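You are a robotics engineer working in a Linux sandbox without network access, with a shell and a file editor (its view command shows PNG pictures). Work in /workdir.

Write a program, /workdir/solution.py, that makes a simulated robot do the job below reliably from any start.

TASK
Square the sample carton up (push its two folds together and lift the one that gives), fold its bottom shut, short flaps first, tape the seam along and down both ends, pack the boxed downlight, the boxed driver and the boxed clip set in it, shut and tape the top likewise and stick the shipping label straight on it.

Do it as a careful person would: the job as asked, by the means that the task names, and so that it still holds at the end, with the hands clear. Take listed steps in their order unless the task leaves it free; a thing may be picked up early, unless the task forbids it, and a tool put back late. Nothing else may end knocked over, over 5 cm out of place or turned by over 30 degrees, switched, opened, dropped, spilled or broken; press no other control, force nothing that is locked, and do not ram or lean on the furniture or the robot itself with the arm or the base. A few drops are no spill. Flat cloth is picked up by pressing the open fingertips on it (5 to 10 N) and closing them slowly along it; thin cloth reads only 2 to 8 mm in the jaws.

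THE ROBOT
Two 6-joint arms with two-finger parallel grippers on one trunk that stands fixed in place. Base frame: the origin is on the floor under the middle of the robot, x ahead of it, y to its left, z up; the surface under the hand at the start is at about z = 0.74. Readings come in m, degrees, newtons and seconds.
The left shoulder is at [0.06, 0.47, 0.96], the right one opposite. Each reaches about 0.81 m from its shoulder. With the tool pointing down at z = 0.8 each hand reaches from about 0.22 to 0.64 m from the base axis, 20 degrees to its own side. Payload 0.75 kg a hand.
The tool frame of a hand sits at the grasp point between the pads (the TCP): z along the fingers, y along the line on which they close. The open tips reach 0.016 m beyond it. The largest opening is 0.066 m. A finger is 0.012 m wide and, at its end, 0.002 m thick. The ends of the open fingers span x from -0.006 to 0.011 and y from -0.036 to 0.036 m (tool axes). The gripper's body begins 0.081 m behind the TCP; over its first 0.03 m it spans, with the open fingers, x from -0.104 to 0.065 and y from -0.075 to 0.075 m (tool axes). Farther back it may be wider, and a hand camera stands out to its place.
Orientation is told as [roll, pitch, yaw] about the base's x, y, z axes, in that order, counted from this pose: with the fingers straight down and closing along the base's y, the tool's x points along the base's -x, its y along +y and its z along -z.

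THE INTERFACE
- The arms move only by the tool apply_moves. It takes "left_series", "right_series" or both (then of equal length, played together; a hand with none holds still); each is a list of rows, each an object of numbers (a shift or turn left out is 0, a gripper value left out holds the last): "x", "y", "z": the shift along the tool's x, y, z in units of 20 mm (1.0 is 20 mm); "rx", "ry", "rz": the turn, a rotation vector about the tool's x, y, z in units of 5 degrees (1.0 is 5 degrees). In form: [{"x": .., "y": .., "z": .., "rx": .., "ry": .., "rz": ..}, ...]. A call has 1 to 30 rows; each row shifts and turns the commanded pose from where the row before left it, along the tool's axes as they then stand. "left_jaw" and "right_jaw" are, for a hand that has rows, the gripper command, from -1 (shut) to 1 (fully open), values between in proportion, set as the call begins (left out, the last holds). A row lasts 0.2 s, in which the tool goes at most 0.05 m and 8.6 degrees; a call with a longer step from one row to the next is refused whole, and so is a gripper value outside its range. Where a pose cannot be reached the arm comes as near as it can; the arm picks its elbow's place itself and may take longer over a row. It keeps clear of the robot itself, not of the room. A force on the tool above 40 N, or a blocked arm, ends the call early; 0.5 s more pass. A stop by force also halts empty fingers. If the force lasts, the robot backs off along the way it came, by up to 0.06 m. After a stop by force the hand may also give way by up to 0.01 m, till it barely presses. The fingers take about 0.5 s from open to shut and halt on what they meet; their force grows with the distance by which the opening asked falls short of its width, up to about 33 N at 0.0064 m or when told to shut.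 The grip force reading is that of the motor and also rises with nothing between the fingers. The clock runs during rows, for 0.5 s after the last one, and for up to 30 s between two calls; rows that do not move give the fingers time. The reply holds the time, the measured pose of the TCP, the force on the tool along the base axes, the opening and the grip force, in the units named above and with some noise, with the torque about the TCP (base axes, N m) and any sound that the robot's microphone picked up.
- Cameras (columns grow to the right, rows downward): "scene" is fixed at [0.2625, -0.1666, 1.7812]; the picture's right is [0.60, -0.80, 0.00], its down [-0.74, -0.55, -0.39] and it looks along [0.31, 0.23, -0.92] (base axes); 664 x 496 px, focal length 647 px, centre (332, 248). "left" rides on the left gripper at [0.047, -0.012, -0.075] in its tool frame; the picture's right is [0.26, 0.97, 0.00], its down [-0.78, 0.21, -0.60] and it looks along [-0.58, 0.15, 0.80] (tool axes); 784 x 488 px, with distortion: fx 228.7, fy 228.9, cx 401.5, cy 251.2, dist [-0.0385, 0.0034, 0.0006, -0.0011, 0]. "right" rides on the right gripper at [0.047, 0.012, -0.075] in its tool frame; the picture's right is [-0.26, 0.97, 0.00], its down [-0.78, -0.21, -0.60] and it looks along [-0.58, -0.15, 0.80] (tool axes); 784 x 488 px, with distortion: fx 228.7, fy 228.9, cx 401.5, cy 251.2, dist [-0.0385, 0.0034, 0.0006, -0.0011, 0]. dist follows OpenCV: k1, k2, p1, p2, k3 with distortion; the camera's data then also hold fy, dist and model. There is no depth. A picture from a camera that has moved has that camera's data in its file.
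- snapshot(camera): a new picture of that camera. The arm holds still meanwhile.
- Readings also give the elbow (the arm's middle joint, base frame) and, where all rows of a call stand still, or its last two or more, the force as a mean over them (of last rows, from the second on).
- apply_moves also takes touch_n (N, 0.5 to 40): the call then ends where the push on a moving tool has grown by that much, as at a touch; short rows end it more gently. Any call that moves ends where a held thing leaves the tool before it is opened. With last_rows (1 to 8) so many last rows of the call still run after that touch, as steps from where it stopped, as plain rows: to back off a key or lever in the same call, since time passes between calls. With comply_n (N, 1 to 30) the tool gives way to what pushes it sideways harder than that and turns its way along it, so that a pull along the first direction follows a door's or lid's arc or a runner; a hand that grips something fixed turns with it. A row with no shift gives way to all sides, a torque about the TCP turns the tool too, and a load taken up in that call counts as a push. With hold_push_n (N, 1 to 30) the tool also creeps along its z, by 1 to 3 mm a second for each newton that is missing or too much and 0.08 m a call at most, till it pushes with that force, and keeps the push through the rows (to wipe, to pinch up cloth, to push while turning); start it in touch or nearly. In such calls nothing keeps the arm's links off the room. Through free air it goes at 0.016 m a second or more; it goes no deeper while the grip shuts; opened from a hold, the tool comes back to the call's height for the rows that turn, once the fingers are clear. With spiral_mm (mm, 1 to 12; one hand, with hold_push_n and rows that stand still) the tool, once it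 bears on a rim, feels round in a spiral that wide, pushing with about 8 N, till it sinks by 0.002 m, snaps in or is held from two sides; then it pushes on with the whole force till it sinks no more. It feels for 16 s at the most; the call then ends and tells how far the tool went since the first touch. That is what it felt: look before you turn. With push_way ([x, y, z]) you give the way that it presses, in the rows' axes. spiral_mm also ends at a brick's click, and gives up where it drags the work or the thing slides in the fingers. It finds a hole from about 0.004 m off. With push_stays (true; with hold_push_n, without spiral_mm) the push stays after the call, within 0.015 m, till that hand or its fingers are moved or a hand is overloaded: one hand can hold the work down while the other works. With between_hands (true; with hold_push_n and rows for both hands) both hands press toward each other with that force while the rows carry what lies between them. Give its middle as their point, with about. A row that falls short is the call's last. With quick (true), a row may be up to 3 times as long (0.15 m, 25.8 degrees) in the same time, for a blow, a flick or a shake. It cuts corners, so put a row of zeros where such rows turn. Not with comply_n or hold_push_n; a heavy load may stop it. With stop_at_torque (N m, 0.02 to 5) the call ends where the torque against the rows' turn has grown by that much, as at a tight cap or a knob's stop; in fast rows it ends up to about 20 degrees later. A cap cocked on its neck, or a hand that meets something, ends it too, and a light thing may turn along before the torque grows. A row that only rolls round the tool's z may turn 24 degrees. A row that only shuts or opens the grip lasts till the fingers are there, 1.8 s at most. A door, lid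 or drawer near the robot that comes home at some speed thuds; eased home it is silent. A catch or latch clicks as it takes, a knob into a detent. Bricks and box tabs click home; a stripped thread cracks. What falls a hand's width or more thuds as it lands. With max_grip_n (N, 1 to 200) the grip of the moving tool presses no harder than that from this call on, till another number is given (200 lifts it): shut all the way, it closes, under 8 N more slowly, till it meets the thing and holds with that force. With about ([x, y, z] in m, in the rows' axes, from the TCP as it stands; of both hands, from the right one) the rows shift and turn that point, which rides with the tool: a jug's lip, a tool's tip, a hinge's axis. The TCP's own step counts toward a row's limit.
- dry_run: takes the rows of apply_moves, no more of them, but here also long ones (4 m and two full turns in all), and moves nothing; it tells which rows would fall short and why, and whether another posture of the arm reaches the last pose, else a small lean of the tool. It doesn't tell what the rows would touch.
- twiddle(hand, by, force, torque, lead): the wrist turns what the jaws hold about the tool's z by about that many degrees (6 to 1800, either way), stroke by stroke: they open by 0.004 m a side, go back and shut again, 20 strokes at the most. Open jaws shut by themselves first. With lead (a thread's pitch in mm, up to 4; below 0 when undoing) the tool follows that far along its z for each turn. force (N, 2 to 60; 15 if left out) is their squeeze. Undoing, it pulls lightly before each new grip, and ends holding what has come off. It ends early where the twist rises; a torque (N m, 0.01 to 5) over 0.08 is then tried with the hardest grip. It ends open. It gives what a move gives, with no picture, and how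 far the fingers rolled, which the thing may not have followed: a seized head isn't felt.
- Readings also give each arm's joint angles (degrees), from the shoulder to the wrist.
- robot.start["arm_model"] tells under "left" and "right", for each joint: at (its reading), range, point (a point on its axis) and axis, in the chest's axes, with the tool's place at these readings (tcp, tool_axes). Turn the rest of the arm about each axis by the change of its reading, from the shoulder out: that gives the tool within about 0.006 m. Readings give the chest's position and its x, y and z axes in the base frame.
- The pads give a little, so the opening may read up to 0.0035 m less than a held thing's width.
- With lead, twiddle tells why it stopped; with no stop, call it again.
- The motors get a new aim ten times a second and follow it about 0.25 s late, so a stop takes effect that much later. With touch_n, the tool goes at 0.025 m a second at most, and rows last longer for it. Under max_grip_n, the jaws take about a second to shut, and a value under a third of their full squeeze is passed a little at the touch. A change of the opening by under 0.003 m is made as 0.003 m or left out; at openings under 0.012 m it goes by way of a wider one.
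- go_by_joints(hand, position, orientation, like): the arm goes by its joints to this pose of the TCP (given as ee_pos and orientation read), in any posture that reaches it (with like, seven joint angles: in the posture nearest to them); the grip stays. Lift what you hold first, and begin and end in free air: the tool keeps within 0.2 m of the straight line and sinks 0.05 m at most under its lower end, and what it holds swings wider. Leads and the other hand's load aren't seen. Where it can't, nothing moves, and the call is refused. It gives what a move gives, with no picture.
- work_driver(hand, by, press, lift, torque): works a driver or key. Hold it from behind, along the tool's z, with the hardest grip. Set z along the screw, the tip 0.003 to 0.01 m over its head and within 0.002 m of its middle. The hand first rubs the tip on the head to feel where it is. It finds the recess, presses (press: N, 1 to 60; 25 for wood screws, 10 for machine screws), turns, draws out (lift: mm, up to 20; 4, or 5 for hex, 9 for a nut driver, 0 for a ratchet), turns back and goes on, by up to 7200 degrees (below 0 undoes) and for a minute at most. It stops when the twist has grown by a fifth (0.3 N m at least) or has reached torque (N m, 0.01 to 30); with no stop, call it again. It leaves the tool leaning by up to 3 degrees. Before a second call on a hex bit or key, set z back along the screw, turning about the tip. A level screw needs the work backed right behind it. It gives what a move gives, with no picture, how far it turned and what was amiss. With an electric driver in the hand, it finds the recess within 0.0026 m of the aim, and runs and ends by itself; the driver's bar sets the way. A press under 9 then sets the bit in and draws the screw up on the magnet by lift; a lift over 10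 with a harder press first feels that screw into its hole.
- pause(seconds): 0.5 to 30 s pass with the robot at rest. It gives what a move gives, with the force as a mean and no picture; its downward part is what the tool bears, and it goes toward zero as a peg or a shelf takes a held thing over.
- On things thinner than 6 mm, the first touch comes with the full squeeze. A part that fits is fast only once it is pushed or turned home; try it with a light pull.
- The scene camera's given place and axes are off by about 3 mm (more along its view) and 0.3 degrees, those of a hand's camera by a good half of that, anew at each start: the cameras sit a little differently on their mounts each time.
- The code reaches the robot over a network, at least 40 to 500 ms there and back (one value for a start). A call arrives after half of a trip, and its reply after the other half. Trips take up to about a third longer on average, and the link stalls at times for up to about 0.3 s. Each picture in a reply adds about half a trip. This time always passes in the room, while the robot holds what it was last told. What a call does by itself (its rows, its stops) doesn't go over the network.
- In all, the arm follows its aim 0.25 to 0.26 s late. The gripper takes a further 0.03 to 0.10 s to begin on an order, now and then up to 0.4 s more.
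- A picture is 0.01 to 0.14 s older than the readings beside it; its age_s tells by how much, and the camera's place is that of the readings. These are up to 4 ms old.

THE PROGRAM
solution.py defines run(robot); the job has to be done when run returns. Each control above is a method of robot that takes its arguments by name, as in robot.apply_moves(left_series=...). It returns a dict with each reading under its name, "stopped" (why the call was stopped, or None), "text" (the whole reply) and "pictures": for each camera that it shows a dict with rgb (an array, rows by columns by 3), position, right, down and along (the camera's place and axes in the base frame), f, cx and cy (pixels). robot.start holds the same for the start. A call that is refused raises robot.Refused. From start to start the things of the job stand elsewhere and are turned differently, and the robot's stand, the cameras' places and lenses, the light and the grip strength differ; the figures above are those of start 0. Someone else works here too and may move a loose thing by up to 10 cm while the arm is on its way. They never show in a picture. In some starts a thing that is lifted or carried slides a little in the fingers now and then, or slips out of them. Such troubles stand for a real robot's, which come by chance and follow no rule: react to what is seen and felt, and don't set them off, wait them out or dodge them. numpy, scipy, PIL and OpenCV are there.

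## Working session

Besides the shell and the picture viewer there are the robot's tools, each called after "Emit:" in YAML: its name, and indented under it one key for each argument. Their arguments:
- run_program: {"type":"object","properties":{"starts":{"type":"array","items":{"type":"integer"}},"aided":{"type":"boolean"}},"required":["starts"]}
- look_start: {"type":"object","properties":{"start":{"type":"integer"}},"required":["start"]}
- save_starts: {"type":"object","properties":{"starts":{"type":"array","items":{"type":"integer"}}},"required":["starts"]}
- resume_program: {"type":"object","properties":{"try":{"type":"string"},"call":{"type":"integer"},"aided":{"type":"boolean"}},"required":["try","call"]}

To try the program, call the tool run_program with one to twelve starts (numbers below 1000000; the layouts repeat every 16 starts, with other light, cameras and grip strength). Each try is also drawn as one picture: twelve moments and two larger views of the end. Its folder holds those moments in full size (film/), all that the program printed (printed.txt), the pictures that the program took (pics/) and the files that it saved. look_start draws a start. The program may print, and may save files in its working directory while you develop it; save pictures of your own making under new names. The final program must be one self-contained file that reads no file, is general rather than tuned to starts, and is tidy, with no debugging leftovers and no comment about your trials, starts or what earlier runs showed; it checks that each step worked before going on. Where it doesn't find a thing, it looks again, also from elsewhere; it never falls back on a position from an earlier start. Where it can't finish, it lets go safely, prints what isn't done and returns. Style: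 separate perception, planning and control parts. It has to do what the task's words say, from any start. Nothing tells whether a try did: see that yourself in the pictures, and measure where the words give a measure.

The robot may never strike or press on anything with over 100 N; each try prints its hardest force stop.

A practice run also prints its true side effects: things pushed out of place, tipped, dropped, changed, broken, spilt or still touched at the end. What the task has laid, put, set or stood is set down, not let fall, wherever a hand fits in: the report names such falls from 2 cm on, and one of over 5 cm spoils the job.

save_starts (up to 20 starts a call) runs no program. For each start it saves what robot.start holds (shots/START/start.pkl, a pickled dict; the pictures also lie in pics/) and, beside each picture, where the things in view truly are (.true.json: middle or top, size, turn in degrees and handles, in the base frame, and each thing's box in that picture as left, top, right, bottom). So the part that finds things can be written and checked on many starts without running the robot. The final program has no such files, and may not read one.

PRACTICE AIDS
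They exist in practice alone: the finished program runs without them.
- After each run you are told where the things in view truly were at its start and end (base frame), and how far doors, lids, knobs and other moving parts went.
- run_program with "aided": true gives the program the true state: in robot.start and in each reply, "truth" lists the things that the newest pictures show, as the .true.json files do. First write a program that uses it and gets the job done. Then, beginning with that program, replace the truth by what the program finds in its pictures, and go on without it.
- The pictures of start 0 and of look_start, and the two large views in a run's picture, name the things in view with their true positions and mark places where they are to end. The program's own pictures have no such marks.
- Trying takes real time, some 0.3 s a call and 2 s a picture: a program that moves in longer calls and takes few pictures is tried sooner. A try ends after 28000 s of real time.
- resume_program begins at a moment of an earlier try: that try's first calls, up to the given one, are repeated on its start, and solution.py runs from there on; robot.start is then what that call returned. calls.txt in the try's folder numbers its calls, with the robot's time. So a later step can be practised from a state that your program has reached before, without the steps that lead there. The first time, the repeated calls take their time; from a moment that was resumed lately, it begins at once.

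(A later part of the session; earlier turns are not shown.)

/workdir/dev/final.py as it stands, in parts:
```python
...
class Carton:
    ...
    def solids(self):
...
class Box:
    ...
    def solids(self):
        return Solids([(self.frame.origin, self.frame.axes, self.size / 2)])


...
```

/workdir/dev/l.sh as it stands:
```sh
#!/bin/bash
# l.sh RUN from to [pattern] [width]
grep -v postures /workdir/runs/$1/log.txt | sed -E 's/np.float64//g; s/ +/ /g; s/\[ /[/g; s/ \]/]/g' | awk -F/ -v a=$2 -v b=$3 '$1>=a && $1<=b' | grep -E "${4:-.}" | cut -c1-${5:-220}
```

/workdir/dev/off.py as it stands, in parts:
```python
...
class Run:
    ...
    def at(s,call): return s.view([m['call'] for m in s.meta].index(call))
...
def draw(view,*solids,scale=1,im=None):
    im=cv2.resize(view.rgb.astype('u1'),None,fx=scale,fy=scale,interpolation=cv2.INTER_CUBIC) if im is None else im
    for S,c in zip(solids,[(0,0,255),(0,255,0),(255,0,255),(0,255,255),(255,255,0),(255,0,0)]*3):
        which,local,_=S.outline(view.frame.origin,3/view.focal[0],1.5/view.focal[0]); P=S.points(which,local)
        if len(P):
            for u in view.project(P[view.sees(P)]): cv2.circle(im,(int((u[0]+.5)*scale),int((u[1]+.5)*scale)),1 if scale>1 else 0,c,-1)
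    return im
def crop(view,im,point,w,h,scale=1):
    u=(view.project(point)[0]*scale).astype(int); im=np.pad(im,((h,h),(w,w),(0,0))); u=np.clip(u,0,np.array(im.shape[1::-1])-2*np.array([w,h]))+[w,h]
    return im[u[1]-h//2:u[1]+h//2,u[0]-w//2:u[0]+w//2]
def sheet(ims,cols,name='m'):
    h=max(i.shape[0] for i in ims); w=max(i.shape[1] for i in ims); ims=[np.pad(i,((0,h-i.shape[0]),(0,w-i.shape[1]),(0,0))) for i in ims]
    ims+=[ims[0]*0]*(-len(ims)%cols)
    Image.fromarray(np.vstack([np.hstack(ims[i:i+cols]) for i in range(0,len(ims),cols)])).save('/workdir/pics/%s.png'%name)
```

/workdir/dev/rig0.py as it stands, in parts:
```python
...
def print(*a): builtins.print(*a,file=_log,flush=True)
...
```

```bash
cd /workdir && sed -n 1,330p dev/src/30_perception.py
```

```text
# ======================================================================================
# Perception: pictures, colours and outlines
# ======================================================================================

@dataclass(frozen=True)
class Colour:
    """A colour as log(R/G) and log(G/B), counted from the table's, which cancels light and cast."""
    chroma: tuple
    stray: float
    strongest: float = 3.5
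    dimmest: float = 0.28
    on_dark: bool = False
    stickers: bool = False


CARD = Colour((0.16, 0.19), 0.06)
WHITE = Colour((-0.033, -0.072), 0.045, strongest=2.8, dimmest=0.45)
PAPER = Colour((-0.045, -0.10), 0.05, strongest=2.0, dimmest=0.8, on_dark=True)
BLUE = Colour((-0.42, -0.5), 0.14, dimmest=0.15, stickers=True)
YELLOW = Colour((0.12, 1.05), 0.17, stickers=True)
RED = Colour((0.7, -0.03), 0.13, dimmest=0.2)
HUB = replace(RED, on_dark=True)
GLOSSY_RED = Colour((0.15, -0.12), 0.3, strongest=9.0, dimmest=0.22, on_dark=True)
TAPE = Colour((0.36, 0.46), 0.1, dimmest=0.2)

# The top view of the table, on which pictures are laid out.
CELL = 0.004
PLAN_X, PLAN_Y = np.arange(0.12, 0.88, CELL), np.arange(-0.66, 0.58, CELL)
GRID = np.dstack(np.meshgrid(PLAN_X, PLAN_Y, indexing="ij"))


class View:
    """One picture, with its colours, the place of its camera, and each arm's joints and opening."""

    def __init__(self, camera, picture, arms):
        self.camera, self.arms = camera, arms
        axes = Rotation.from_matrix(np.column_stack([picture[k] for k in ("right", "down", "along")])).as_matrix()
        self.given = self.frame = Frame(picture["position"], axes)
        self.focal = np.array([picture["f"], picture.get("fy", picture["f"])])
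        self.centre = np.array([picture["cx"], picture["cy"]]) - 0.5
        self.distortion = np.array(picture.get("dist", [0.0] * 5), float)
        soft = cv2.GaussianBlur(np.asarray(picture["rgb"], np.float32)[..., :3], (0, 0), 0.7) + 4
        self.light, self.chroma = soft.mean(2), -np.diff(np.log(soft), axis=2)
        self.tint, self.level, self.bias = np.zeros(2), 160.0, 0.0
        self.clear = np.ones(self.light.shape, np.uint8)
        self.rgb = np.asarray(picture["rgb"])[..., :3]  #dev

    def project(self, points, frame=None):
        p = (frame or self.frame).local(np.atleast_2d(points))
        x, y = (p[:, :2] / np.maximum(p[:, 2:], 0.4 * np.linalg.norm(p, axis=1)[:, None])).T
        k1, k2, p1, p2, k3 = self.distortion
        r = x * x + y * y
        s = 1 + r * (k1 + r * (k2 + r * k3))
        bent = [x * s + 2 * p1 * x * y + p2 * (r + 2 * x * x), y * s + p1 * (r + 2 * y * y) + 2 * p2 * x * y]
        return np.column_stack(bent) * self.focal + self.centre

    def rays(self, pixels):
        straight = cv2.undistortPoints(((pixels - self.centre) / self.focal)[:, None], np.eye(3), self.distortion)
        return np.insert(straight[:, 0], 2, 1.0, axis=1) @ self.frame.axes.T

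    def sees(self, points, border=3):
        p, at = self.frame.local(np.atleast_2d(points)), self.project(points)
        inside = (at > border) & (at < np.array(self.light.shape[::-1]) - 1 - border)
        return (p[:, 2] > 0.42 * np.linalg.norm(p, axis=1)) & inside.all(1)

    def hide(self, solids):
        """Marks the pixels that these solids cover as telling nothing."""
        self.clear[:] = 1
        for part in solids.blocks():
            skin = Solids([part]).skin(0.03)
            ahead = self.frame.local(skin)[:, 2] > 0.003
            if ahead.sum() >= 3:
                cv2.fillConvexPoly(self.clear, cv2.convexHull(self.project(skin[ahead]).astype(np.int32)), 0)

    def shows(self, point):
        return bool(self.sees(point)[0] and self.clear[tuple(self.project(point)[0, ::-1].astype(int))])

    def plan(self, image, height):
        """The image laid out on the table's top view at a height; zero where it shows nothing."""
        points = np.insert(GRID, 2, height, axis=2).reshape(-1, 3)
        at = np.where(self.sees(points)[:, None], self.project(points), -9).astype(np.float32)
        return cv2.remap(image.astype(np.float32), at.reshape(len(PLAN_X), -1, 2), None, cv2.INTER_LINEAR)

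    def guess_tint(self):
        """The table's colour, found as the one that stands beside the carton's in the picture."""
        light, chroma = self.plan(self.light, TABLE), self.plan(self.chroma, TABLE)
        chroma = chroma[light > 70]
        bins = np.arange(-0.205, 0.6, 0.01)
        counts = cv2.GaussianBlur(np.histogram2d(*chroma.T, bins=[bins, bins])[0], (0, 0), 1.5)
        da, db = (round(c / 0.01) for c in CARD.chroma)
        both = counts[:-da, :-db] * counts[da:, db:]
        tint = bins[list(np.unravel_index(both.argmax(), both.shape))] + 0.005
        card = chroma[(np.abs(chroma - tint - CARD.chroma) < 0.05).all(1)]
        return np.median(card, 0) - CARD.chroma if len(card) > 300 else np.full(2, np.nan)

    def set_tint(self, tint):
        self.tint = tint
        table = self.light[self.bare_table()]
        if len(table) > 2000:
            self.level = float(np.percentile(table, 60))

    def bare_table(self):
        return (np.abs(self.chroma - self.tint) < [0.045, 0.055]).all(2) & (self.light > 75)

    def layer(self, colour):
        """For each pixel, how much it has of the colour, and how sure that is: the robot is dark."""
        a, b = np.moveaxis(self.chroma - self.tint.astype(np.float32), 2, 0)
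        ca, cb = colour.chroma
        size = math.hypot(ca, cb)
        along, across = (ca * a + cb * b) / size ** 2, (cb * a - ca * b) / size
        light = self.light / self.level
        share = (np.clip(along, 0, 1) * np.clip(2 - np.abs(across) / colour.stray / (0.7 + 0.3 * np.abs(along)), 0, 1)
                 * np.clip(2 * (colour.strongest - along) + 1, 0, 1) * np.clip((light - colour.dimmest) / 0.1 + 1, 0, 1))
        if colour.stickers:
            around = cv2.morphologyEx((share > 0.6).astype(np.uint8), cv2.MORPH_CLOSE, np.ones((3, 3), np.uint8))
            outlines = cv2.findContours(around, cv2.RETR_EXTERNAL, cv2.CHAIN_APPROX_SIMPLE)[0]
            around = cv2.drawContours(around, [cv2.convexHull(outline) for outline in outlines], -1, 1, -1)
            share = np.maximum(share, cv2.erode(around, np.ones((3, 3), np.uint8)))
        sure = np.maximum(np.clip((light - max(colour.dimmest, 0.42)) / 0.1 + 0.5, 0, 1), share > 0.8)
        return share, self.clear * (np.ones_like(sure) if colour.on_dark else sure)


class Edges:
    """Where a colour really ends in a view, near samples of the outline that some solids would have."""
    FLANK = 4

    def __init__(self, view, layer, solids, reach, screen=None):
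        eye, focal = view.frame.origin, view.focal[0]
        which, local, outward = solids.outline(eye, 6 / focal, 1.5 / focal)
        rays = solids.points(which, local) - eye
        keep = view.sees(eye + rays)
        if screen is not None:
            keep &= screen.hits(eye, rays) > 0.995
        which, local, outward, rays = which[keep], local[keep], outward[keep], rays[keep]
        at = view.project(eye + rays)
        normal = (view.project(eye + rays + 1e-4 * np.cross(outward, rays)) - at)[:, ::-1] * [1, -1]
        normal *= np.sign(((view.project(eye + rays + 1e-4 * outward) - at) * normal).sum(1))[:, None]
        normal /= np.linalg.norm(normal, axis=1)[:, None] + 1e-12
        found, good, plain = self.scan(layer, at, normal, reach)
        self.view, self.expected = view, int((plain | good).sum())
        self.which, self.local, self.normal = which[good], local[good], normal[good]
        self.found = (at + found[:, None] * normal)[good]

    def scan(self, layer, at, normal, reach):
        """Along each normal: how far out the step lies, whether it is one, and whether one could show."""
        w = self.FLANK
        steps = np.arange(-reach - w, reach + w + 1)
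        line = (at[:, None] + steps[None, :, None] * normal[:, None])[..., ::-1].transpose(2, 0, 1)
        share, sure = (map_coordinates(image, line, order=1) for image in layer)
        total = np.cumsum(np.pad((2 * share - 1) * sure, ((0, 0), (1, 0))), 1)
        mid = np.arange(w, len(steps) - w)
        score = (total[:, mid] - total[:, mid - w] - total[:, mid + w + 1] + total[:, mid + 1]) / (2 * w)
        best = np.argmax(score - 0.15 * np.abs(steps[mid]) / reach, 1)
        rows, window = np.arange(len(best))[:, None], mid[best][:, None] + np.arange(-w, w + 1)
        step = share[rows, window]
        high, low = step[:, :2].mean(1)[:, None], step[:, -2:].mean(1)[:, None]
        width = np.clip((step[:, 1:-1] - low) / np.maximum(high - low, 0.1), -0.2, 1.2).sum(1)
        good = (score[rows[:, 0], best] > 0.5) & (sure[rows, window].min(1) > 0.3)
        return steps[mid[best]] - w + 0.5 + width, good, sure[:, reach:reach + 2 * w + 1].min(1) > 0.5

    def agreeing(self, solids, pixels, metres):
        """How many of the edges found lie this near to the outline of the solids."""
        far = np.linalg.norm(solids.points(self.which, self.local) - self.view.frame.origin, axis=1)
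        return int((np.abs(self.misses(solids)) < np.maximum(pixels, metres * self.view.focal[0] / far)).sum())

    def misses(self, solids, frame=None):
        """By how many pixels the outline of the solids lies outside the edges found."""
        at = self.view.project(solids.points(self.which, self.local), frame)
        return ((at - self.found) * self.normal).sum(1) - self.view.bias


def robust_fit(misses, numbers, prior, spread, noise):
    """The numbers near the prior that make most misses small, and how uncertain each of them stays."""
    for _ in range(2):
        miss = misses(numbers)
        slope = np.column_stack([(misses(numbers + 1e-3 * step) - miss) / 1e-3 for step in np.diag(spread)])
        change = np.zeros(len(numbers))
        for widen in (4, 3, 2, 1.5, 1, 1, 1):
            weight = 0.3 / ((widen * noise) ** 2 + (miss + slope @ change) ** 2)
            normal = slope.T @ (weight[:, None] * slope) + np.eye(len(numbers))
            change = np.linalg.solve(normal, (prior - numbers) / spread - slope.T @ (weight * miss))
        numbers = numbers + change * spread
    return numbers, np.sqrt(np.diag(np.linalg.inv(normal))) * spread


@dataclass
class Fit:
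    """A fitted shape: its numbers, their uncertainty, and how much of its outline the pictures bear out."""
    numbers: np.ndarray
    doubt: np.ndarray
    matched: int
    expected: int

    @property
    def share(self):
        return self.matched / max(self.expected, 1)

    @property
    def merit(self):
        return self.matched - 0.5 * (self.expected - self.matched)


def fit_outline(views, colours, shape, prior, spread, reaches=(12, 6, 4), screen=None, slack=0.0):
    """Fits the numbers from which shape() makes solids, one set for each colour, to the views."""
    prior, spread = np.array(prior, float), np.array(spread, float)
    layers = [(view, k, view.layer(colour)) for view in views for k, colour in enumerate(colours)]
    numbers = prior

    def misses(values):
        parts = shape(values)
        return np.concatenate([found.misses(parts[k]) for k, found in edges])

    for reach in reaches:
        solids = shape(numbers)
        screens = [[part for part in solids + [screen] if part is not None and part is not own] for own in solids]
        edges = [(k, Edges(view, layer, solids[k], reach, sum(screens[k][1:], screens[k][0]) if screens[k] else None))
                 for view, k, layer in layers]
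        numbers, doubt = robust_fit(misses, numbers, prior, spread, max(0.5, reach / 8))
    solids = shape(numbers)
    matched = sum(found.agreeing(solids[k], 0.45 * reaches[-1], slack) for k, found in edges)
    return Fit(numbers, doubt, matched, sum(found.expected for _, found in edges))


def shadow(solids, eye, height, middle, radius=None):
    """What the solids cover on the top view at a height, seen from the eye, in cells round the middle."""
    corners = np.array(list(itertools.product((-1, 1), repeat=3)))
    cells = []
    for centre, axes, half in solids.blocks():
        rays = centre + (corners * half) @ axes.T - eye
        spots = eye + rays * ((height - eye[2]) / np.minimum(rays[:, 2:], -0.03))
        cells.append(np.clip((spots - middle)[:, 1::-1] / CELL, -90, 90))
    radius = radius or int(np.abs(cells).max()) + 8
    image = np.zeros((2 * radius + 1, 2 * radius + 1), np.uint8)
    for spots in cells:
        cv2.fillConvexPoly(image, cv2.convexHull(np.rint((spots + radius) * 8).astype(np.int32)), 1, shift=3)
    return image


def peaks(scores, yaws, count):
    """The x, y and yaw of the highest scores on the top view, well apart from each other."""
    places = []
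    while len(places) < count and scores.max() > 0:
        k, i, j = np.unravel_index(scores.argmax(), scores.shape)
        places.append(np.array([PLAN_X[i], PLAN_Y[j], yaws[k]]))
        scores[:, np.hypot(*(GRID - places[-1][:2]).T).T < 0.05] = 0
    return places


def cover_score(plan, solids, eye, height, middle):
    """For each cell: how well the solids, moved there from the middle, cover what the plan holds."""
    inside = shadow(solids, eye, height, middle)
    rim = cv2.dilate(inside, np.ones((7, 7), np.uint8)) - inside
    core = cv2.erode(inside, np.ones((9, 9), np.uint8))
    return cv2.filter2D(plan, -1, (inside - 0.7 * core - rim).astype(np.float32), borderType=cv2.BORDER_CONSTANT)


def evidence(view, colour, height):
    share, sure = view.layer(colour)
    return view.plan((2 * share - 1) * sure, height)


def search_table(views, colours, shape, height, yaws, count):
    """The likeliest places of a low thing, from a top view in which the steepest looks count most."""
    steep = [(1 + ((GRID - view.frame.origin[:2]) ** 2).sum(2) / (view.frame.origin[2] - height) ** 2) ** -3
             * view.plan(view.clear, height) for view in views]
    plans = [(sum(weight * evidence(view, colour, height) for view, weight in zip(views, steep))
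              / (sum(steep) + 0.05)).astype(np.float32) for colour in colours]
    scores = [sum(cover_score(plan, solids, 100 * Z, height, ZERO) for plan, solids in zip(plans, shape([0, 0, yaw])))
              for yaw in yaws]
    return peaks(np.array(scores), yaws, count)


def search_near(views, colours, shape, height, yaws, near, within, count=1):
    """The likeliest places of a thing near a given one, from its outline as each camera would see it."""
    middle = np.r_[near[:2], height]
    plans = [(view.frame.origin, k, evidence(view, colour, height)) for view in views for k, colour in enumerate(colours)]
    scores = []
    for yaw in yaws:
        parts = shape([*near[:2], yaw])
        scores.append(sum(cover_score(plan, parts[k], eye, height, middle) for eye, k, plan in plans))
    scores = np.array(scores)
    scores[:, np.hypot(*(GRID - near[:2]).T).T > within] = 0
    return peaks(scores, yaws, count)


# ======================================================================================
# Perception: where the hands and the cameras truly are
# ======================================================================================

class Calibration:
    """Each arm's joint offsets, foot and camera mount, the scene camera's error, and the cameras' colours."""
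    ARM_SPREAD = [2, 0.6, 0.6, 3, 2, 4] + [0.003] * 3 + [0.0016] * 3 + [0.18] * 3
    SCENE_SPREAD = [0.004] * 3 + [0.3] * 3
    SPREAD = np.array(ARM_SPREAD * 2 + SCENE_SPREAD + [0.5] * 3)
    CAMERAS = HANDS + ("scene",)

    def __init__(self, numbers=None):
        self.numbers = np.zeros(len(self.SPREAD)) if numbers is None else numbers
        self.tints = {}

    def of_arm(self, hand):
        """Joint offsets, shift of the foot, error of the camera's mount."""
        first = HANDS.index(hand) * len(self.ARM_SPREAD)
        return np.split(self.numbers[first:first + len(self.ARM_SPREAD)], [6, 9])

    def true_tcp(self, hand, joints):
        offsets, foot, _ = self.of_arm(hand)
        return Posture(hand, joints + offsets).tcp.shifted(foot)

    def camera_frame(self, view):
        if view.camera == "scene":
            return view.given.nudged(self.numbers[-9:-3])
        joints = view.arms[view.camera][0]
        mount = Posture(view.camera, joints).tcp.inverse() @ view.given
        return self.true_tcp(view.camera, joints) @ mount.nudged(self.of_arm(view.camera)[2])

    def edge_bias(self, view):
        return self.numbers[-3:][self.CAMERAS.index(view.camera)]

    def correct(self, view):
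        view.frame, view.bias = self.camera_frame(view), self.edge_bias(view)
        left, right = (arm_solids(hand, joints + self.of_arm(hand)[0], opening).placed(Frame(self.of_arm(hand)[1]))
                       for hand, (joints, opening) in view.arms.items())
        view.hide(left + right)
        view.set_tint(self.tints[view.camera] if view.camera in self.tints else view.guess_tint())
        return view

    def learn_tints(self, views):
```

```bash
cd /workdir && cat > /tmp/a.py <<'EOF'
from off import *
R=Run('091_start0'); V=[R.at(c) for c in (586,587,588)]
c=R.job.carton; print(c.upper)
ims=[crop(v,draw(v,c.solids(),scale=2),c.frame.origin+0.05*Z,460,460,2) for v in V]
sheet(ims,3)
EOF
./py /tmp/a.py
```

```text
[75.  18.2 -0.8 -0.3]
```

View /workdir/pics/m.png

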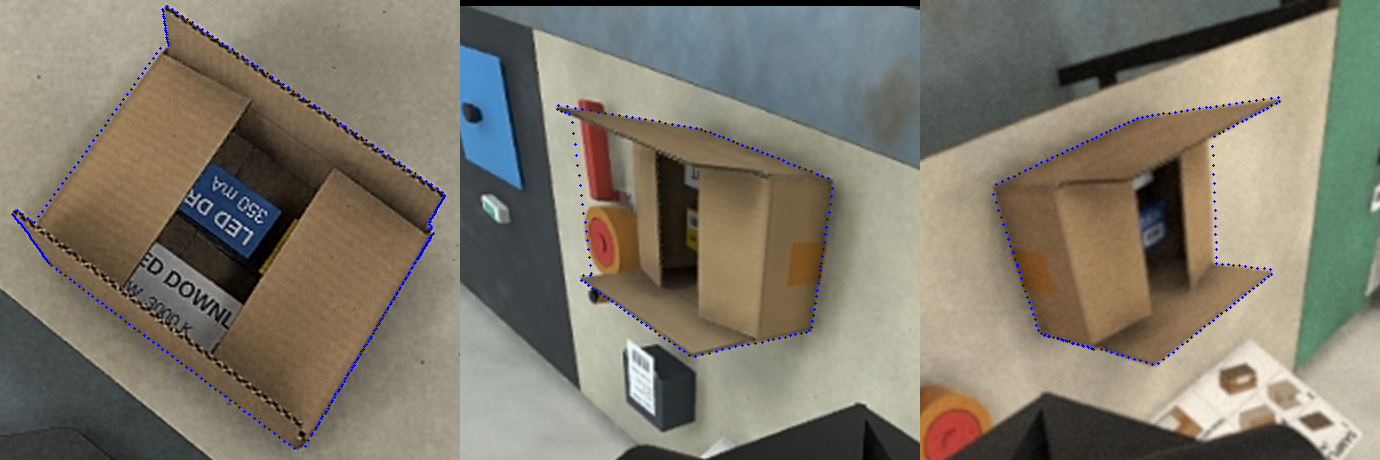

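```bash
cd /workdir && sed -n 330,580p dev/src/30_perception.py
```

```text
    def learn_tints(self, views):
        for camera in {view.camera for view in views}:
            self.tints[camera] = np.nanmedian([view.guess_tint() for view in views if view.camera == camera], 0)


def aim_camera(view, solids):
    """Moves a view's camera till the solids of card fit its picture; gives the edges that it then finds."""
    layer, start, change = view.layer(CARD), view.frame, np.zeros(6)
    for reach in (40, 25, 12, 6, 4):
        view.frame = start.nudged(change)
        edges = Edges(view, layer, solids, reach)
        change, _ = robust_fit(lambda c: edges.misses(solids, start.nudged(c)), change, np.zeros(6),
                               np.array([0.01] * 3 + [3.0] * 3), max(0.5, reach / 8))
    return edges


def calibrate(calibration, views, place):
    """Fits the calibration and the flat carton's x, y and yaw together, to views of that carton.

    Gives the carton's place and, for each view, the share of the outline that then fits.
    """
    def misses(values):
        trial, solids = Calibration(values[3:]), flat_carton(*values[:3]).solids()
        return np.concatenate([found.misses(solids, trial.camera_frame(found.view)) + found.view.bias
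                               - trial.edge_bias(found.view) for found in edges])

    calibration.learn_tints(views)
    prior, spread = np.r_[place, np.zeros(len(Calibration.SPREAD))], np.r_[0.02, 0.02, 3.0, Calibration.SPREAD]
    numbers = np.r_[place, calibration.numbers]
    edges = [aim_camera(calibration.correct(view), flat_carton(*place).solids()) for view in views]
    for noise, reach in ((3.0, 8), (0.8, 4), (0.4, 4)):
        numbers, _ = robust_fit(misses, numbers, prior, spread, noise)
        calibration.numbers, solids = numbers[3:], flat_carton(*numbers[:3]).solids()
        edges = [Edges(calibration.correct(view), view.layer(CARD), solids, reach) for view in views]
    return numbers[:3], [(np.abs(found.misses(solids)) < 1.5).sum() / max(found.expected, 30) for found in edges]


# ======================================================================================
# Perception: the things
# ======================================================================================

BOX_COLOURS = {"downlight": WHITE, "driver": BLUE, "clip set": YELLOW}
GUN_COLOURS = [RED, HUB, HUB, TAPE]


def nearest_views(views, point, count=7):
    return sorted((view for view in views if view.sees(point)[0]),
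                  key=lambda view: norm(view.frame.origin - point) + 1.0 * (not view.shows(point)))[:count]


def fit_place(views, colours, shape, height, place, screen=None):
    """The fit of x, y and yaw from a rough place, or None where the pictures do not bear it out."""
    views = nearest_views(views, np.r_[place[:2], height])
    fit = views and fit_outline(views, colours, shape, place, [0.012, 0.012, 6], screen=screen, slack=0.0018)
    return fit if fit and fit.share > 0.65 and fit.matched >= 15 and fit.doubt[:2].max() < 0.003 else None


def locate(views, colours, shapes, height, yaws, near=None, screen=None):
    """Finds a thing on the table, near a place or anywhere. It may lie in several ways, each with its shape.

    Gives the number of the way and the thing's x, y and yaw, or None.
    """
    def guesses(shape):
        for spot in search_table(views, colours, shape, height, yaws, 5) if near is None else [near]:
            yield spot
            close = nearest_views(views, np.r_[spot[:2], height], 3)
            yield from close and search_near(close, colours, shape, height, yaws, spot, 0.06 if near is None else 0.14)

    found = []
    for way, shape in enumerate(shapes):
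        for guess in guesses(shape):
            fit = fit_place(views, colours, shape, height, guess, screen)
            if fit:
                DEV.fit = fit if not found or fit.share > max(found)[0] else DEV.fit  #dev
                found.append((fit.share, way, tuple(fit.numbers)))
                if fit.share > 0.85:
                    return way, fit.numbers
    return (max(found)[1], np.array(max(found)[2])) if found else None


def flat_shape(place):
    return [flat_carton(*place).solids()]


def guess_flat_carton(views):
    """Roughly the flat carton's x, y and yaw, from views whose cameras are not yet known well."""
    found = find_flat_carton([view for view in views if view.camera == "scene"])
    return search_table(views, [CARD], flat_shape, TABLE, np.arange(30, 151, 4), 1)[0] if found is None else found


def find_flat_carton(views, near=None, screen=None):
    """The flat carton's x, y and yaw, or None."""
    found = locate(views, [CARD], [flat_shape], TABLE, np.arange(30, 151, 4), near, screen)
    return found and found[1]


def find_box(views, name, near=None, floor=TABLE, screen=None):
    """The named box where it lies, on a broad or on a narrow side, or None."""
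    length, wide, high = BOX_SIZES[name]
    sizes = [(length, wide, high), (length, high, wide)]
    shapes = [lambda v, size=size: [lying_box(size, *v, floor).solids()] for size in sizes]
    found = locate(views, [BOX_COLOURS[name]], shapes, floor + 0.8 * high, np.arange(0, 180, 9), near, screen)
    return found and lying_box(sizes[found[0]], *found[1], floor)


def gun_parts(frame):
    return [part.placed(frame) for part in [GUN_HANDLE, *GUN_HUBS, GUN_ROLL]]


def find_gun(views, near=None, screen=None):
    """The frame of the tape gun where it lies on the table, on either side, or None."""
    shapes = [lambda v, over=over: gun_parts(lying_gun(*v, over)) for over in (False, True)]
    found = locate(views, GUN_COLOURS, shapes, TABLE + 0.045, np.arange(-180, 180, 8), near, screen)
    return found and lying_gun(*found[1], found[0])


def find_label(views):
    """The frame of the label on its feeder, or None. It is the white patch with the dark feeder round it."""
    height, yaws = TABLE + FEEDER_HEIGHT, np.arange(-60, 61, 6)
    paper = sum(view.plan(view.layer(PAPER)[0] * view.clear, height) for view in views)
    dark = sum(view.plan((view.light < 0.55 * view.level) * view.clear, height) for view in views)
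    scores = []
    for yaw in yaws:
        white, feeder = (shadow(part.placed(standing(0, 0, height, yaw)), 100 * Z, height, ZERO, 32).astype(np.float32)
                         for part in (LABEL, FEEDER))
        scores.append(cv2.filter2D(paper, -1, white) * cv2.filter2D(dark, -1, feeder * (1 - white)))
    for place in peaks(np.array(scores), yaws, 5):
        fit = fit_place(views, [PAPER], lambda v: [LABEL.placed(standing(*v[:2], height, v[2]))], height, place)
        DEV.fit = fit  #dev
        if fit:
            return standing(*fit.numbers[:2], height, fit.numbers[2])
    return None


def fit_held_label(views, held, droops, screen):
    """The frame of the pinched third of the label, from where it should be, or None."""
    def slid(numbers):
        return held @ Frame([*numbers[:2], 0], turn(Z, numbers[2]))

    fits = [fit_outline(views, [PAPER], lambda v: [drooping_label(slid(v), v[3:])], [0, 0, yaw, *droops],
                        [0.005, 0.005, 6, 3, 3], screen=screen) for yaw in (0, 12, -12)]
    fit = max(fits, key=lambda fit: fit.merit)
    DEV.log("   held label", fit.numbers * [1e3, 1e3, 1, 1, 1], fit.matched, fit.expected)  #dev
    return slid(fit.numbers) if fit.share > 0.5 and fit.matched >= 15 else None


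def find_laid_label(views, near, screen):
    """The frame of the label where it lies flat, near a given frame, or None."""
    height = near.origin[2]
    found = locate(views, [PAPER], [lambda v: [LABEL.placed(standing(*v[:2], height, v[2]))]], height,
                   near.yaw + np.arange(-30, 31, 6), np.r_[near.origin[:2], near.yaw], screen)
    return found and standing(*found[1][:2], height, found[1][2])


def find_table(views):
    """The table's front edge (x), its left edge (y), and a frame at the foot of the leaflet that stands on it."""
    votes = np.zeros(GRID.shape[:2])
    for view in views:
        table = view.bare_table() | (view.layer(CARD)[0] > 0.6)
        votes += view.plan(np.where(table, 1.0, -0.5 * (view.light > 0.5 * view.level) - 0.02) * view.clear, TABLE)
    table = cv2.medianBlur((votes > 0).astype(np.uint8), 5) > 0
    front = PLAN_X[np.argmax(table[:, np.abs(PLAN_Y) < 0.35].mean(1) > 0.5)]
    left = PLAN_Y[::-1][np.argmax(table[np.abs(PLAN_X - 0.48) < 0.18].mean(0)[::-1] > 0.4)]
    yaws, scores = np.arange(-20, 21, 1.5), []
    for yaw in yaws:
        before, behind = (shadow(Solids([block([x, -LEAFLET_HALF, 0], [x + 0.012, LEAFLET_HALF, 0])]).placed(
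            standing(0, 0, TABLE, yaw)), 100 * Z, TABLE, ZERO, 56).astype(np.float32) for x in (-0.014, 0.002))
        scores.append(cv2.filter2D(table.astype(np.float32), -1, before / before.sum() - behind / behind.sum()))
    x, y, yaw = peaks(np.array(scores) * (GRID[..., 0] > 0.5), yaws, 1)[0]
    return front, left, standing(x, y, TABLE, yaw)


def carton_numbers(carton):
    """The numbers by which a carton is fitted, x, y and yaw first; their spread; and what makes a carton of them."""
    def upright(x, y, yaw, corner, *upper):
        return upright_carton(x, y, yaw, corner, upper, carton.closed_below)

    if carton.lies:
        return np.r_[carton.ground.origin[:2], carton.ground.yaw + 90, carton.corner], [0.012, 0.012, 6, 12], lying_carton
    return (np.r_[carton.frame.origin[:2], carton.frame.yaw, carton.corner, carton.upper],
            np.r_[0.012, 0.012, 6, 3, np.where(carton.upper > 85, 2, 6)], upright)


def find_carton(views, guesses, screen):
    """The carton that fits the views best, from guesses of how it stands, the likeliest first; or None."""
    def fitted(guess, searching):
        numbers, spread, make = carton_numbers(guess)
        places = [numbers[:3]] if not searching else search_near(
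            views, [CARD], lambda place: [make(*place, *numbers[3:]).solids()], guess.frame.origin[2],
            numbers[2] + np.arange(-32, 33, 4), numbers, 0.13)
        fits = [fit_outline(views, [CARD], lambda values: [make(*values).solids()], np.r_[place, numbers[3:]], spread,
                            (14, 8, 5, 4), screen, 0.0025) for place in places]
        return [(fit.merit * (1.04 if guess is guesses[0] else 1), fit, make(*fit.numbers)) for fit in fits]

    found = []
    for searching in (False, True):
        found += [option for guess in guesses for option in fitted(guess, searching)]
        _, fit, carton = max(found, key=lambda option: option[0])
        if fit.share > 0.8:
            break
    DEV.fits = "%d/%d doubt %.1f %s" % (fit.matched, fit.expected, fit.doubt[:2].max() * 1000, [int(f[0]) for f in found])  #dev
    return carton if fit.share > 0.6 and fit.matched >= 40 and fit.doubt[:2].max() < 0.0015 else None


def colour_at(view, colour, points, screen):
    """How much of the colour the view shows at each point; not a number where it does not show the point."""
    eye, at = view.frame.origin, view.project(points).T[::-1]
    shown = view.sees(points) & (screen.hits(eye, points - eye) > 1) & (map_coordinates(view.clear, at, order=0) > 0)
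    return np.where(shown, map_coordinates(view.layer(colour)[0], at, order=1), np.nan)


def seen_inside(views, carton, name):
    """How much of a box is to be seen in the open carton, as a share of its top."""
    length, width, height = BOX_SIZES[name]
    grid = itertools.product(np.arange(-LENGTH / 2, LENGTH / 2, CELL), np.arange(-WIDTH / 2, WIDTH / 2, CELL))
    points = carton.frame.at([(x, y, height - SHORT_HINGE) for x, y in grid])
    cells = max((colour_at(view, BOX_COLOURS[name], points, carton.solids()) > 0.6).sum() for view in views)
    return cells * CELL ** 2 / (length * width)


def fit_held_gun(close, afar, ideal, hang):
    """How the gun hangs in the jaws, from the hand's view and the scene's, and from how it last hung.

    The jaws let it slide a little and turn about the grip. The rim of the hub gives another first guess.
    """
    def parts(numbers):
        gun = ideal @ hanging(numbers)
        return [part.placed(gun) for part in (GUN_HANDLE, *GUN_HUBS, GUN_TAPE)]

    def rim_misses(numbers):
        gun = ideal @ hanging(numbers)
        eye, ways = gun.local(close.frame.origin), close.rays(rim) @ gun.axes
        spots = eye + ways * (math.copysign(TAPE_HALF, eye[2]) - eye[2]) / ways[:, 2:]
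        return np.r_[(np.hypot(*(spots[:, :2] - ROLL).T) - HUB_RADIUS) / 0.001, (numbers - hang) / spread]

    def refined(guess, reaches):
        return fit_outline([close, afar], [GLOSSY_RED, HUB, HUB, TAPE], parts, guess, spread, reaches)

    close.clear[:] = 1
    spread = np.array([0.005, 0.001, 0.003, 4, 6, 5])
    blobs = cv2.findContours((close.layer(HUB)[0] > 0.5).astype(np.uint8), cv2.RETR_EXTERNAL, cv2.CHAIN_APPROX_NONE)[0]
    rim = max((blob[:, 0] for blob in blobs if blob[:, 0, 1].min() < 3), key=len, default=np.zeros((0, 2)))
    rim = rim[rim.min(1) > 3][::6]
    guesses = [hang, least_squares(rim_misses, hang, x_scale=spread, loss="soft_l1").x] if len(rim) > 15 else [hang]
    fits = [refined(guess, (30, 16, 8, 7)) for guess in guesses]
    if max(fit.share for fit in fits) < 0.55:
        fits += [refined(np.array([out, 0, -0.002, 0, droop, pry]), (30, 16, 8, 7))
                 for (out, droop), pry in itertools.product(((0.0, 0), (0.012, 12)), (-20, -12, -4, 4, 12))]
    fit = refined(max(fits, key=lambda fit: fit.merit).numbers, (12, 8, 7))
    DEV.guesses = [np.r_[f.numbers, f.matched] for f in sorted(fits, key=lambda f: -f.merit)[:3]]  #dev
    return fit
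```

```bash
cd /workdir && for s in 3 6 13; do echo "== $s"; dev/l.sh 091_start$s 0 2000 "TROUBLE|ELSEW" 190; done; dev/l.sh 091_start3 380 412 | head -12;  dev/l.sh 091_start6 590 672 "C |l \["| head -20
```

```text
== 3
86/132 TROUBLE Trouble the driver is not in the hand make_room:2205 <genexpr>:2205 set_aside:2224 transfer:2258 pick_box:2278
417/848 TROUBLE OutOfReach the right arm's joints cannot follow at [0.3 -0.2 0.9]: [34. 24. 147. 149. 69. -175.] turn_over:2383 tumble:2368 move:1910 course:1793 trace:1058
432/877 TROUBLE OutOfReach the right arm's joints cannot follow at [0.3 -0.2 0.9]: [34. 24. 147. 148. 68. -175.] turn_over:2383 tumble:2368 move:1910 course:1793 trace:1058
447/907 TROUBLE OutOfReach the right arm's joints cannot follow at [0.3 -0.2 0.9]: [34. 24. 147. 149. 69. -175.] turn_over:2383 tumble:2368 move:1910 course:1793 trace:1058
== 6
695/1534 TROUBLE Trouble the long flaps are not shut seal:2502 fold_long_flaps:2490 check_shut:2495
727/1595 TROUBLE Trouble the long flaps are not shut seal:2502 fold_long_flaps:2490 check_shut:2495
760/1658 TROUBLE Trouble the long flaps are not shut seal:2502 fold_long_flaps:2490 check_shut:2495
== 13
318/701 TROUBLE Trouble the long flaps are not shut seal:2502 fold_long_flaps:2490 check_shut:2495
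719/1460 TROUBLE Trouble the long flaps are not shut seal:2502 fold_long_flaps:2490 check_shut:2495
749/1513 TROUBLE Trouble the long flaps are not shut seal:2502 fold_long_flaps:2490 check_shut:2495
380/783 G z -27 pry 24 rips 1 true [136 9 -23] est [98 -1 39] aim [90 0 41] turn [0.4 -2.1 -19.8] F [7 -2 -4] tw 1.47 op 27.7 box [388 -44 876] 154 q [93 17 110 43 -43 -108]
381/785 HEARD rip
383/786 G z -48 pry 24 rips 2 true [134 7 -38] est [98 -3 22] aim [90 0 20] turn [0.3 -1.9 -19.2] F [7 -2 -1] tw 1.09 op 27.7 box [389 -44 876] 154 q [93 19 111 41 -46 -105]
387/790 in hand [12. -0.6 1.8 5.4 0.5 -19.9] 209 266
388/794 HEARD snap
395/805 in hand [12.8 -0.7 2.3 3.2 -0.3 -11.7] 148 245
396/805 G back true [-109 167 67] est [-109 166 67] aim [-108 164 66] turn [0. -0.2 0.5] F [3 3 -6] tw 0.30 op 24.5 box [388 -44 876] 154 q [22 -21 122 -87 -46 44]
396/805 lay 9.071153495019729
410/834 T est [402. -454. 769.] 6 red tape gun [397 -458 769] yaw 5.0 tilt 0
602/1254 C seen 221/236 doubt 0.4 [222, -84, 39] est [383 -38 794] yaw 91.6 th 88 up [2 1 0 -1] | true [386 -38 792] yaw 92.2 top [0 0 100] bb=90 fb=90 lb=90 rb=90 th=88
611/1278 C shorts est [383 -38 794] yaw 91.6 th 88 up [2 1 0 -1] | true [386 -38 792] yaw 91.6 top [0 0 100] bb=90 fb=90 lb=90 lt=124 rb=90 rt=121 th=88
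611/1278 l [423 43 821] miss [7 4 5 0 -1 1] F [-1 2 5] op 0 q [57 40 75 -23 51 67] | r [426 -117 819] miss [6 -3 3 0 0 0] F [-2 -4 5] op 0 q [49 31 93 -20 43 61] |
622/1344 C seen 236/265 doubt 0.3 [230, 204, 210, 173] est [383 -37 794] yaw 91.6 th 89 up [75 75 0 0] | true [386 -39 792] yaw 91.6 top [0 0 100] bb=90 fb=90 lb=90 lt=124 rb=90 rt=121 th=88
638/1378 C seen 228/247 doubt 0.4 [227, 201, -92] est [387 -42 794] yaw 150.6 th 88 up [75 75 0 1] | true [390 -43 792] yaw 150.6 top [0 0 100] bb=90 fb=90 lb=90 lt=124 rb=90 rt=121 th=88
651/1406 C wedged est [387 -42 794] yaw 150.6 th 88 up [75 75 0 1] | true [389 -43 792] yaw 150.9 top [0 0 100] bb=90 fb=90 lb=90 lt=106 rb=90 rt=105 th=88
651/1406 l [301 103 960] miss [-1 -3 1 -1 0 0] F [0 1 0] op 40 q [71 -1 121 -54 33 75] | r [389 -40 809] miss [1 0 0 0 0 0] F [0 1 0] op 64 q [52 39 77 2 54 -10] |
661/1428 C onward est [387 -42 794] yaw 150.6 th 88 up [75 75 0 1] | true [389 -43 793] yaw 150.9 top [0 0 100] bb=90 bt=72 fb=90 lb=90 lt=88 rb=90 rt=89 th=88
661/1428 l [313 26 864] miss [0 -1 1 -1 0 0] F [-1 4 3] op 3 q [86 52 77 -77 89 50] | r [329 -145 961] miss [0 0 0 0 0 0] F [2 3 0] op 30 q [48 0 109 6 50 -16] |
```

```bash
cd /workdir && dev/l.sh 091_start6 672 765 "C |held"| cut -c1-200 | head -12; echo; dev/l.sh 091_start13 296 350 "C "| head -8;  grep -n "JOINT_RANGES =" -A3 dev/src/10_geometry.py; cat > /tmp/a.py <<'EOF'
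from off import *
R=Run('091_start6'); cs=[m['call'] for m in R.meta if 690<m['call']<=695]; print(cs); V=[R.at(c) for c in cs]
c=R.job.carton; print(c.upper)
ims=[crop(v,draw(v,scale=2),c.frame.origin+0.05*Z,460,460,2) for v in V]
sheet(ims,3)
EOF
./py /tmp/a.py
```

```text
674/1489 C seen 224/237 doubt 0.3 [226, 169] est [385 -42 794] yaw 150.5 th 88 up [87 87 0 44] | true [388 -43 792] yaw 150.9 top [0 0 100] bb=90 bt=72 fb=90 lb=90 lt=88 rb=90 rt=89 th=88
681/1507 C first est [385 -42 794] yaw 150.5 th 88 up [87 87 0 44] | true [388 -43 793] yaw 150.7 top [0 0 100] bb=90 bt=90 fb=90 lb=90 lt=90 rb=90 rt=90 th=88
687/1524 C longs est [385 -42 794] yaw 150.5 th 88 up [87 87 0 44] | true [388 -42 792] yaw 150.7 top [0 0 100] bb=90 bt=90 fb=90 ft=90 lb=90 lt=90 rb=90 rt=90 th=88
695/1534 C seen 122/135 doubt 0.4 [112, 115, 109, 102, 75] est [384 -41 794] yaw 150.7 th 87 up [90 90 42 90] | true [388 -42 792] yaw 150.7 top [0 0 100] bb=90 bt=90 fb=90 ft=89 lb=90 lt=90 rb=90 rt=
695/1534 held l [341 -28 852] miss [-9 -5 1 0 1 -1] F [-2 -1 7] op 65 q [69 33 88 -38 34 61] |
703/1546 C seen 174/196 doubt 0.3 [169, 150] est [384 -35 794] yaw 150.4 th 88 up [90 90 54 53] | true [387 -37 792] yaw 149.7 top [0 0 100] bb=90 bt=90 fb=90 ft=89 lb=90 lt=90 rb=90 rt=90 th=88
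711/1565 C first est [384 -35 794] yaw 150.4 th 88 up [90 90 54 53] | true [387 -36 792] yaw 150.5 top [0 0 100] bb=90 bt=88 fb=90 ft=53 lb=90 lt=90 rb=90 rt=90 th=88
719/1585 C longs est [384 -35 794] yaw 150.4 th 88 up [90 90 54 53] | true [387 -35 792] yaw 150.4 top [0 0 100] bb=90 bt=90 fb=90 ft=90 lb=90 lt=90 rb=90 rt=90 th=88
727/1595 C seen 120/130 doubt 0.4 [112, 115, 102, 92, 97] est [383 -34 794] yaw 150.5 th 87 up [90 90 42 90] | true [387 -35 792] yaw 150.5 top [0 0 100] bb=90 bt=90 fb=90 ft=90 lb=90 lt=90 rb=90 rt=9
727/1595 held l [339 -19 852] miss [-10 -4 0 0 0 -1] F [-2 0 7] op 65 q [69 31 91 -40 34 62] |
735/1607 C seen 182/199 doubt 0.3 [180, 165] est [383 -28 794] yaw 150.3 th 88 up [90 90 54 53] | true [386 -30 792] yaw 149.5 top [0 0 100] bb=90 bt=90 fb=90 ft=90 lb=90 lt=90 rb=90 rt=90 th=88
743/1626 C first est [383 -28 794] yaw 150.3 th 88 up [90 90 54 53] | true [386 -29 792] yaw 150.4 top [0 0 100] bb=90 bt=88 fb=90 ft=53 lb=90 lt=90 rb=90 rt=90 th=88

296/659 C seen 222/229 doubt 0.3 [227, 162] est [388 -41 876] yaw 151.1 th 92 up [99 99 0 43] | true [386 -42 877] yaw 151.4 top [0 1 -100] bb=70 lb=94 rb=94 th=88
302/674 C first est [388 -41 876] yaw 151.1 th 92 up [99 99 0 43] | true [387 -41 876] yaw 151.9 top [0 0 -100] bb=87 lb=94 rb=94 th=88
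310/691 C longs est [388 -41 876] yaw 151.1 th 92 up [99 99 0 43] | true [390 -36 876] yaw 152.0 top [0 0 -100] bb=90 bt=5 fb=90 ft=-3 lb=94 rb=94 th=88
318/701 C seen 91/110 doubt 0.6 [79, 81, 59, 56, 64] est [391 -40 876] yaw 152.7 th 91 up [90 90 41 90] | true [390 -36 876] yaw 152.0 top [0 0 -100] bb=90 bt=5 fb=90 ft=-2 lb=94 rb=94 th=88
326/710 C seen 189/199 doubt 0.3 [191, 162] est [385 -30 876] yaw 152.8 th 91 up [90 90 55 53] | true [384 -29 876] yaw 153.0 top [0 0 -100] bb=90 bt=5 fb=53 ft=-2 lb=94 rb=94 th=88
334/728 C first est [385 -30 876] yaw 152.8 th 91 up [90 90 55 53] | true [383 -31 876] yaw 153.0 top [0 0 -100] bb=88 fb=53 lb=94 rb=94 th=88
343/747 C longs est [385 -30 876] yaw 152.8 th 91 up [90 90 55 53] | true [385 -27 876] yaw 152.7 top [0 0 -100] bb=90 bt=3 fb=90 ft=-2 lb=94 rb=94 th=88
[694, 695]
[90.  90.  41.9 90.2]
```

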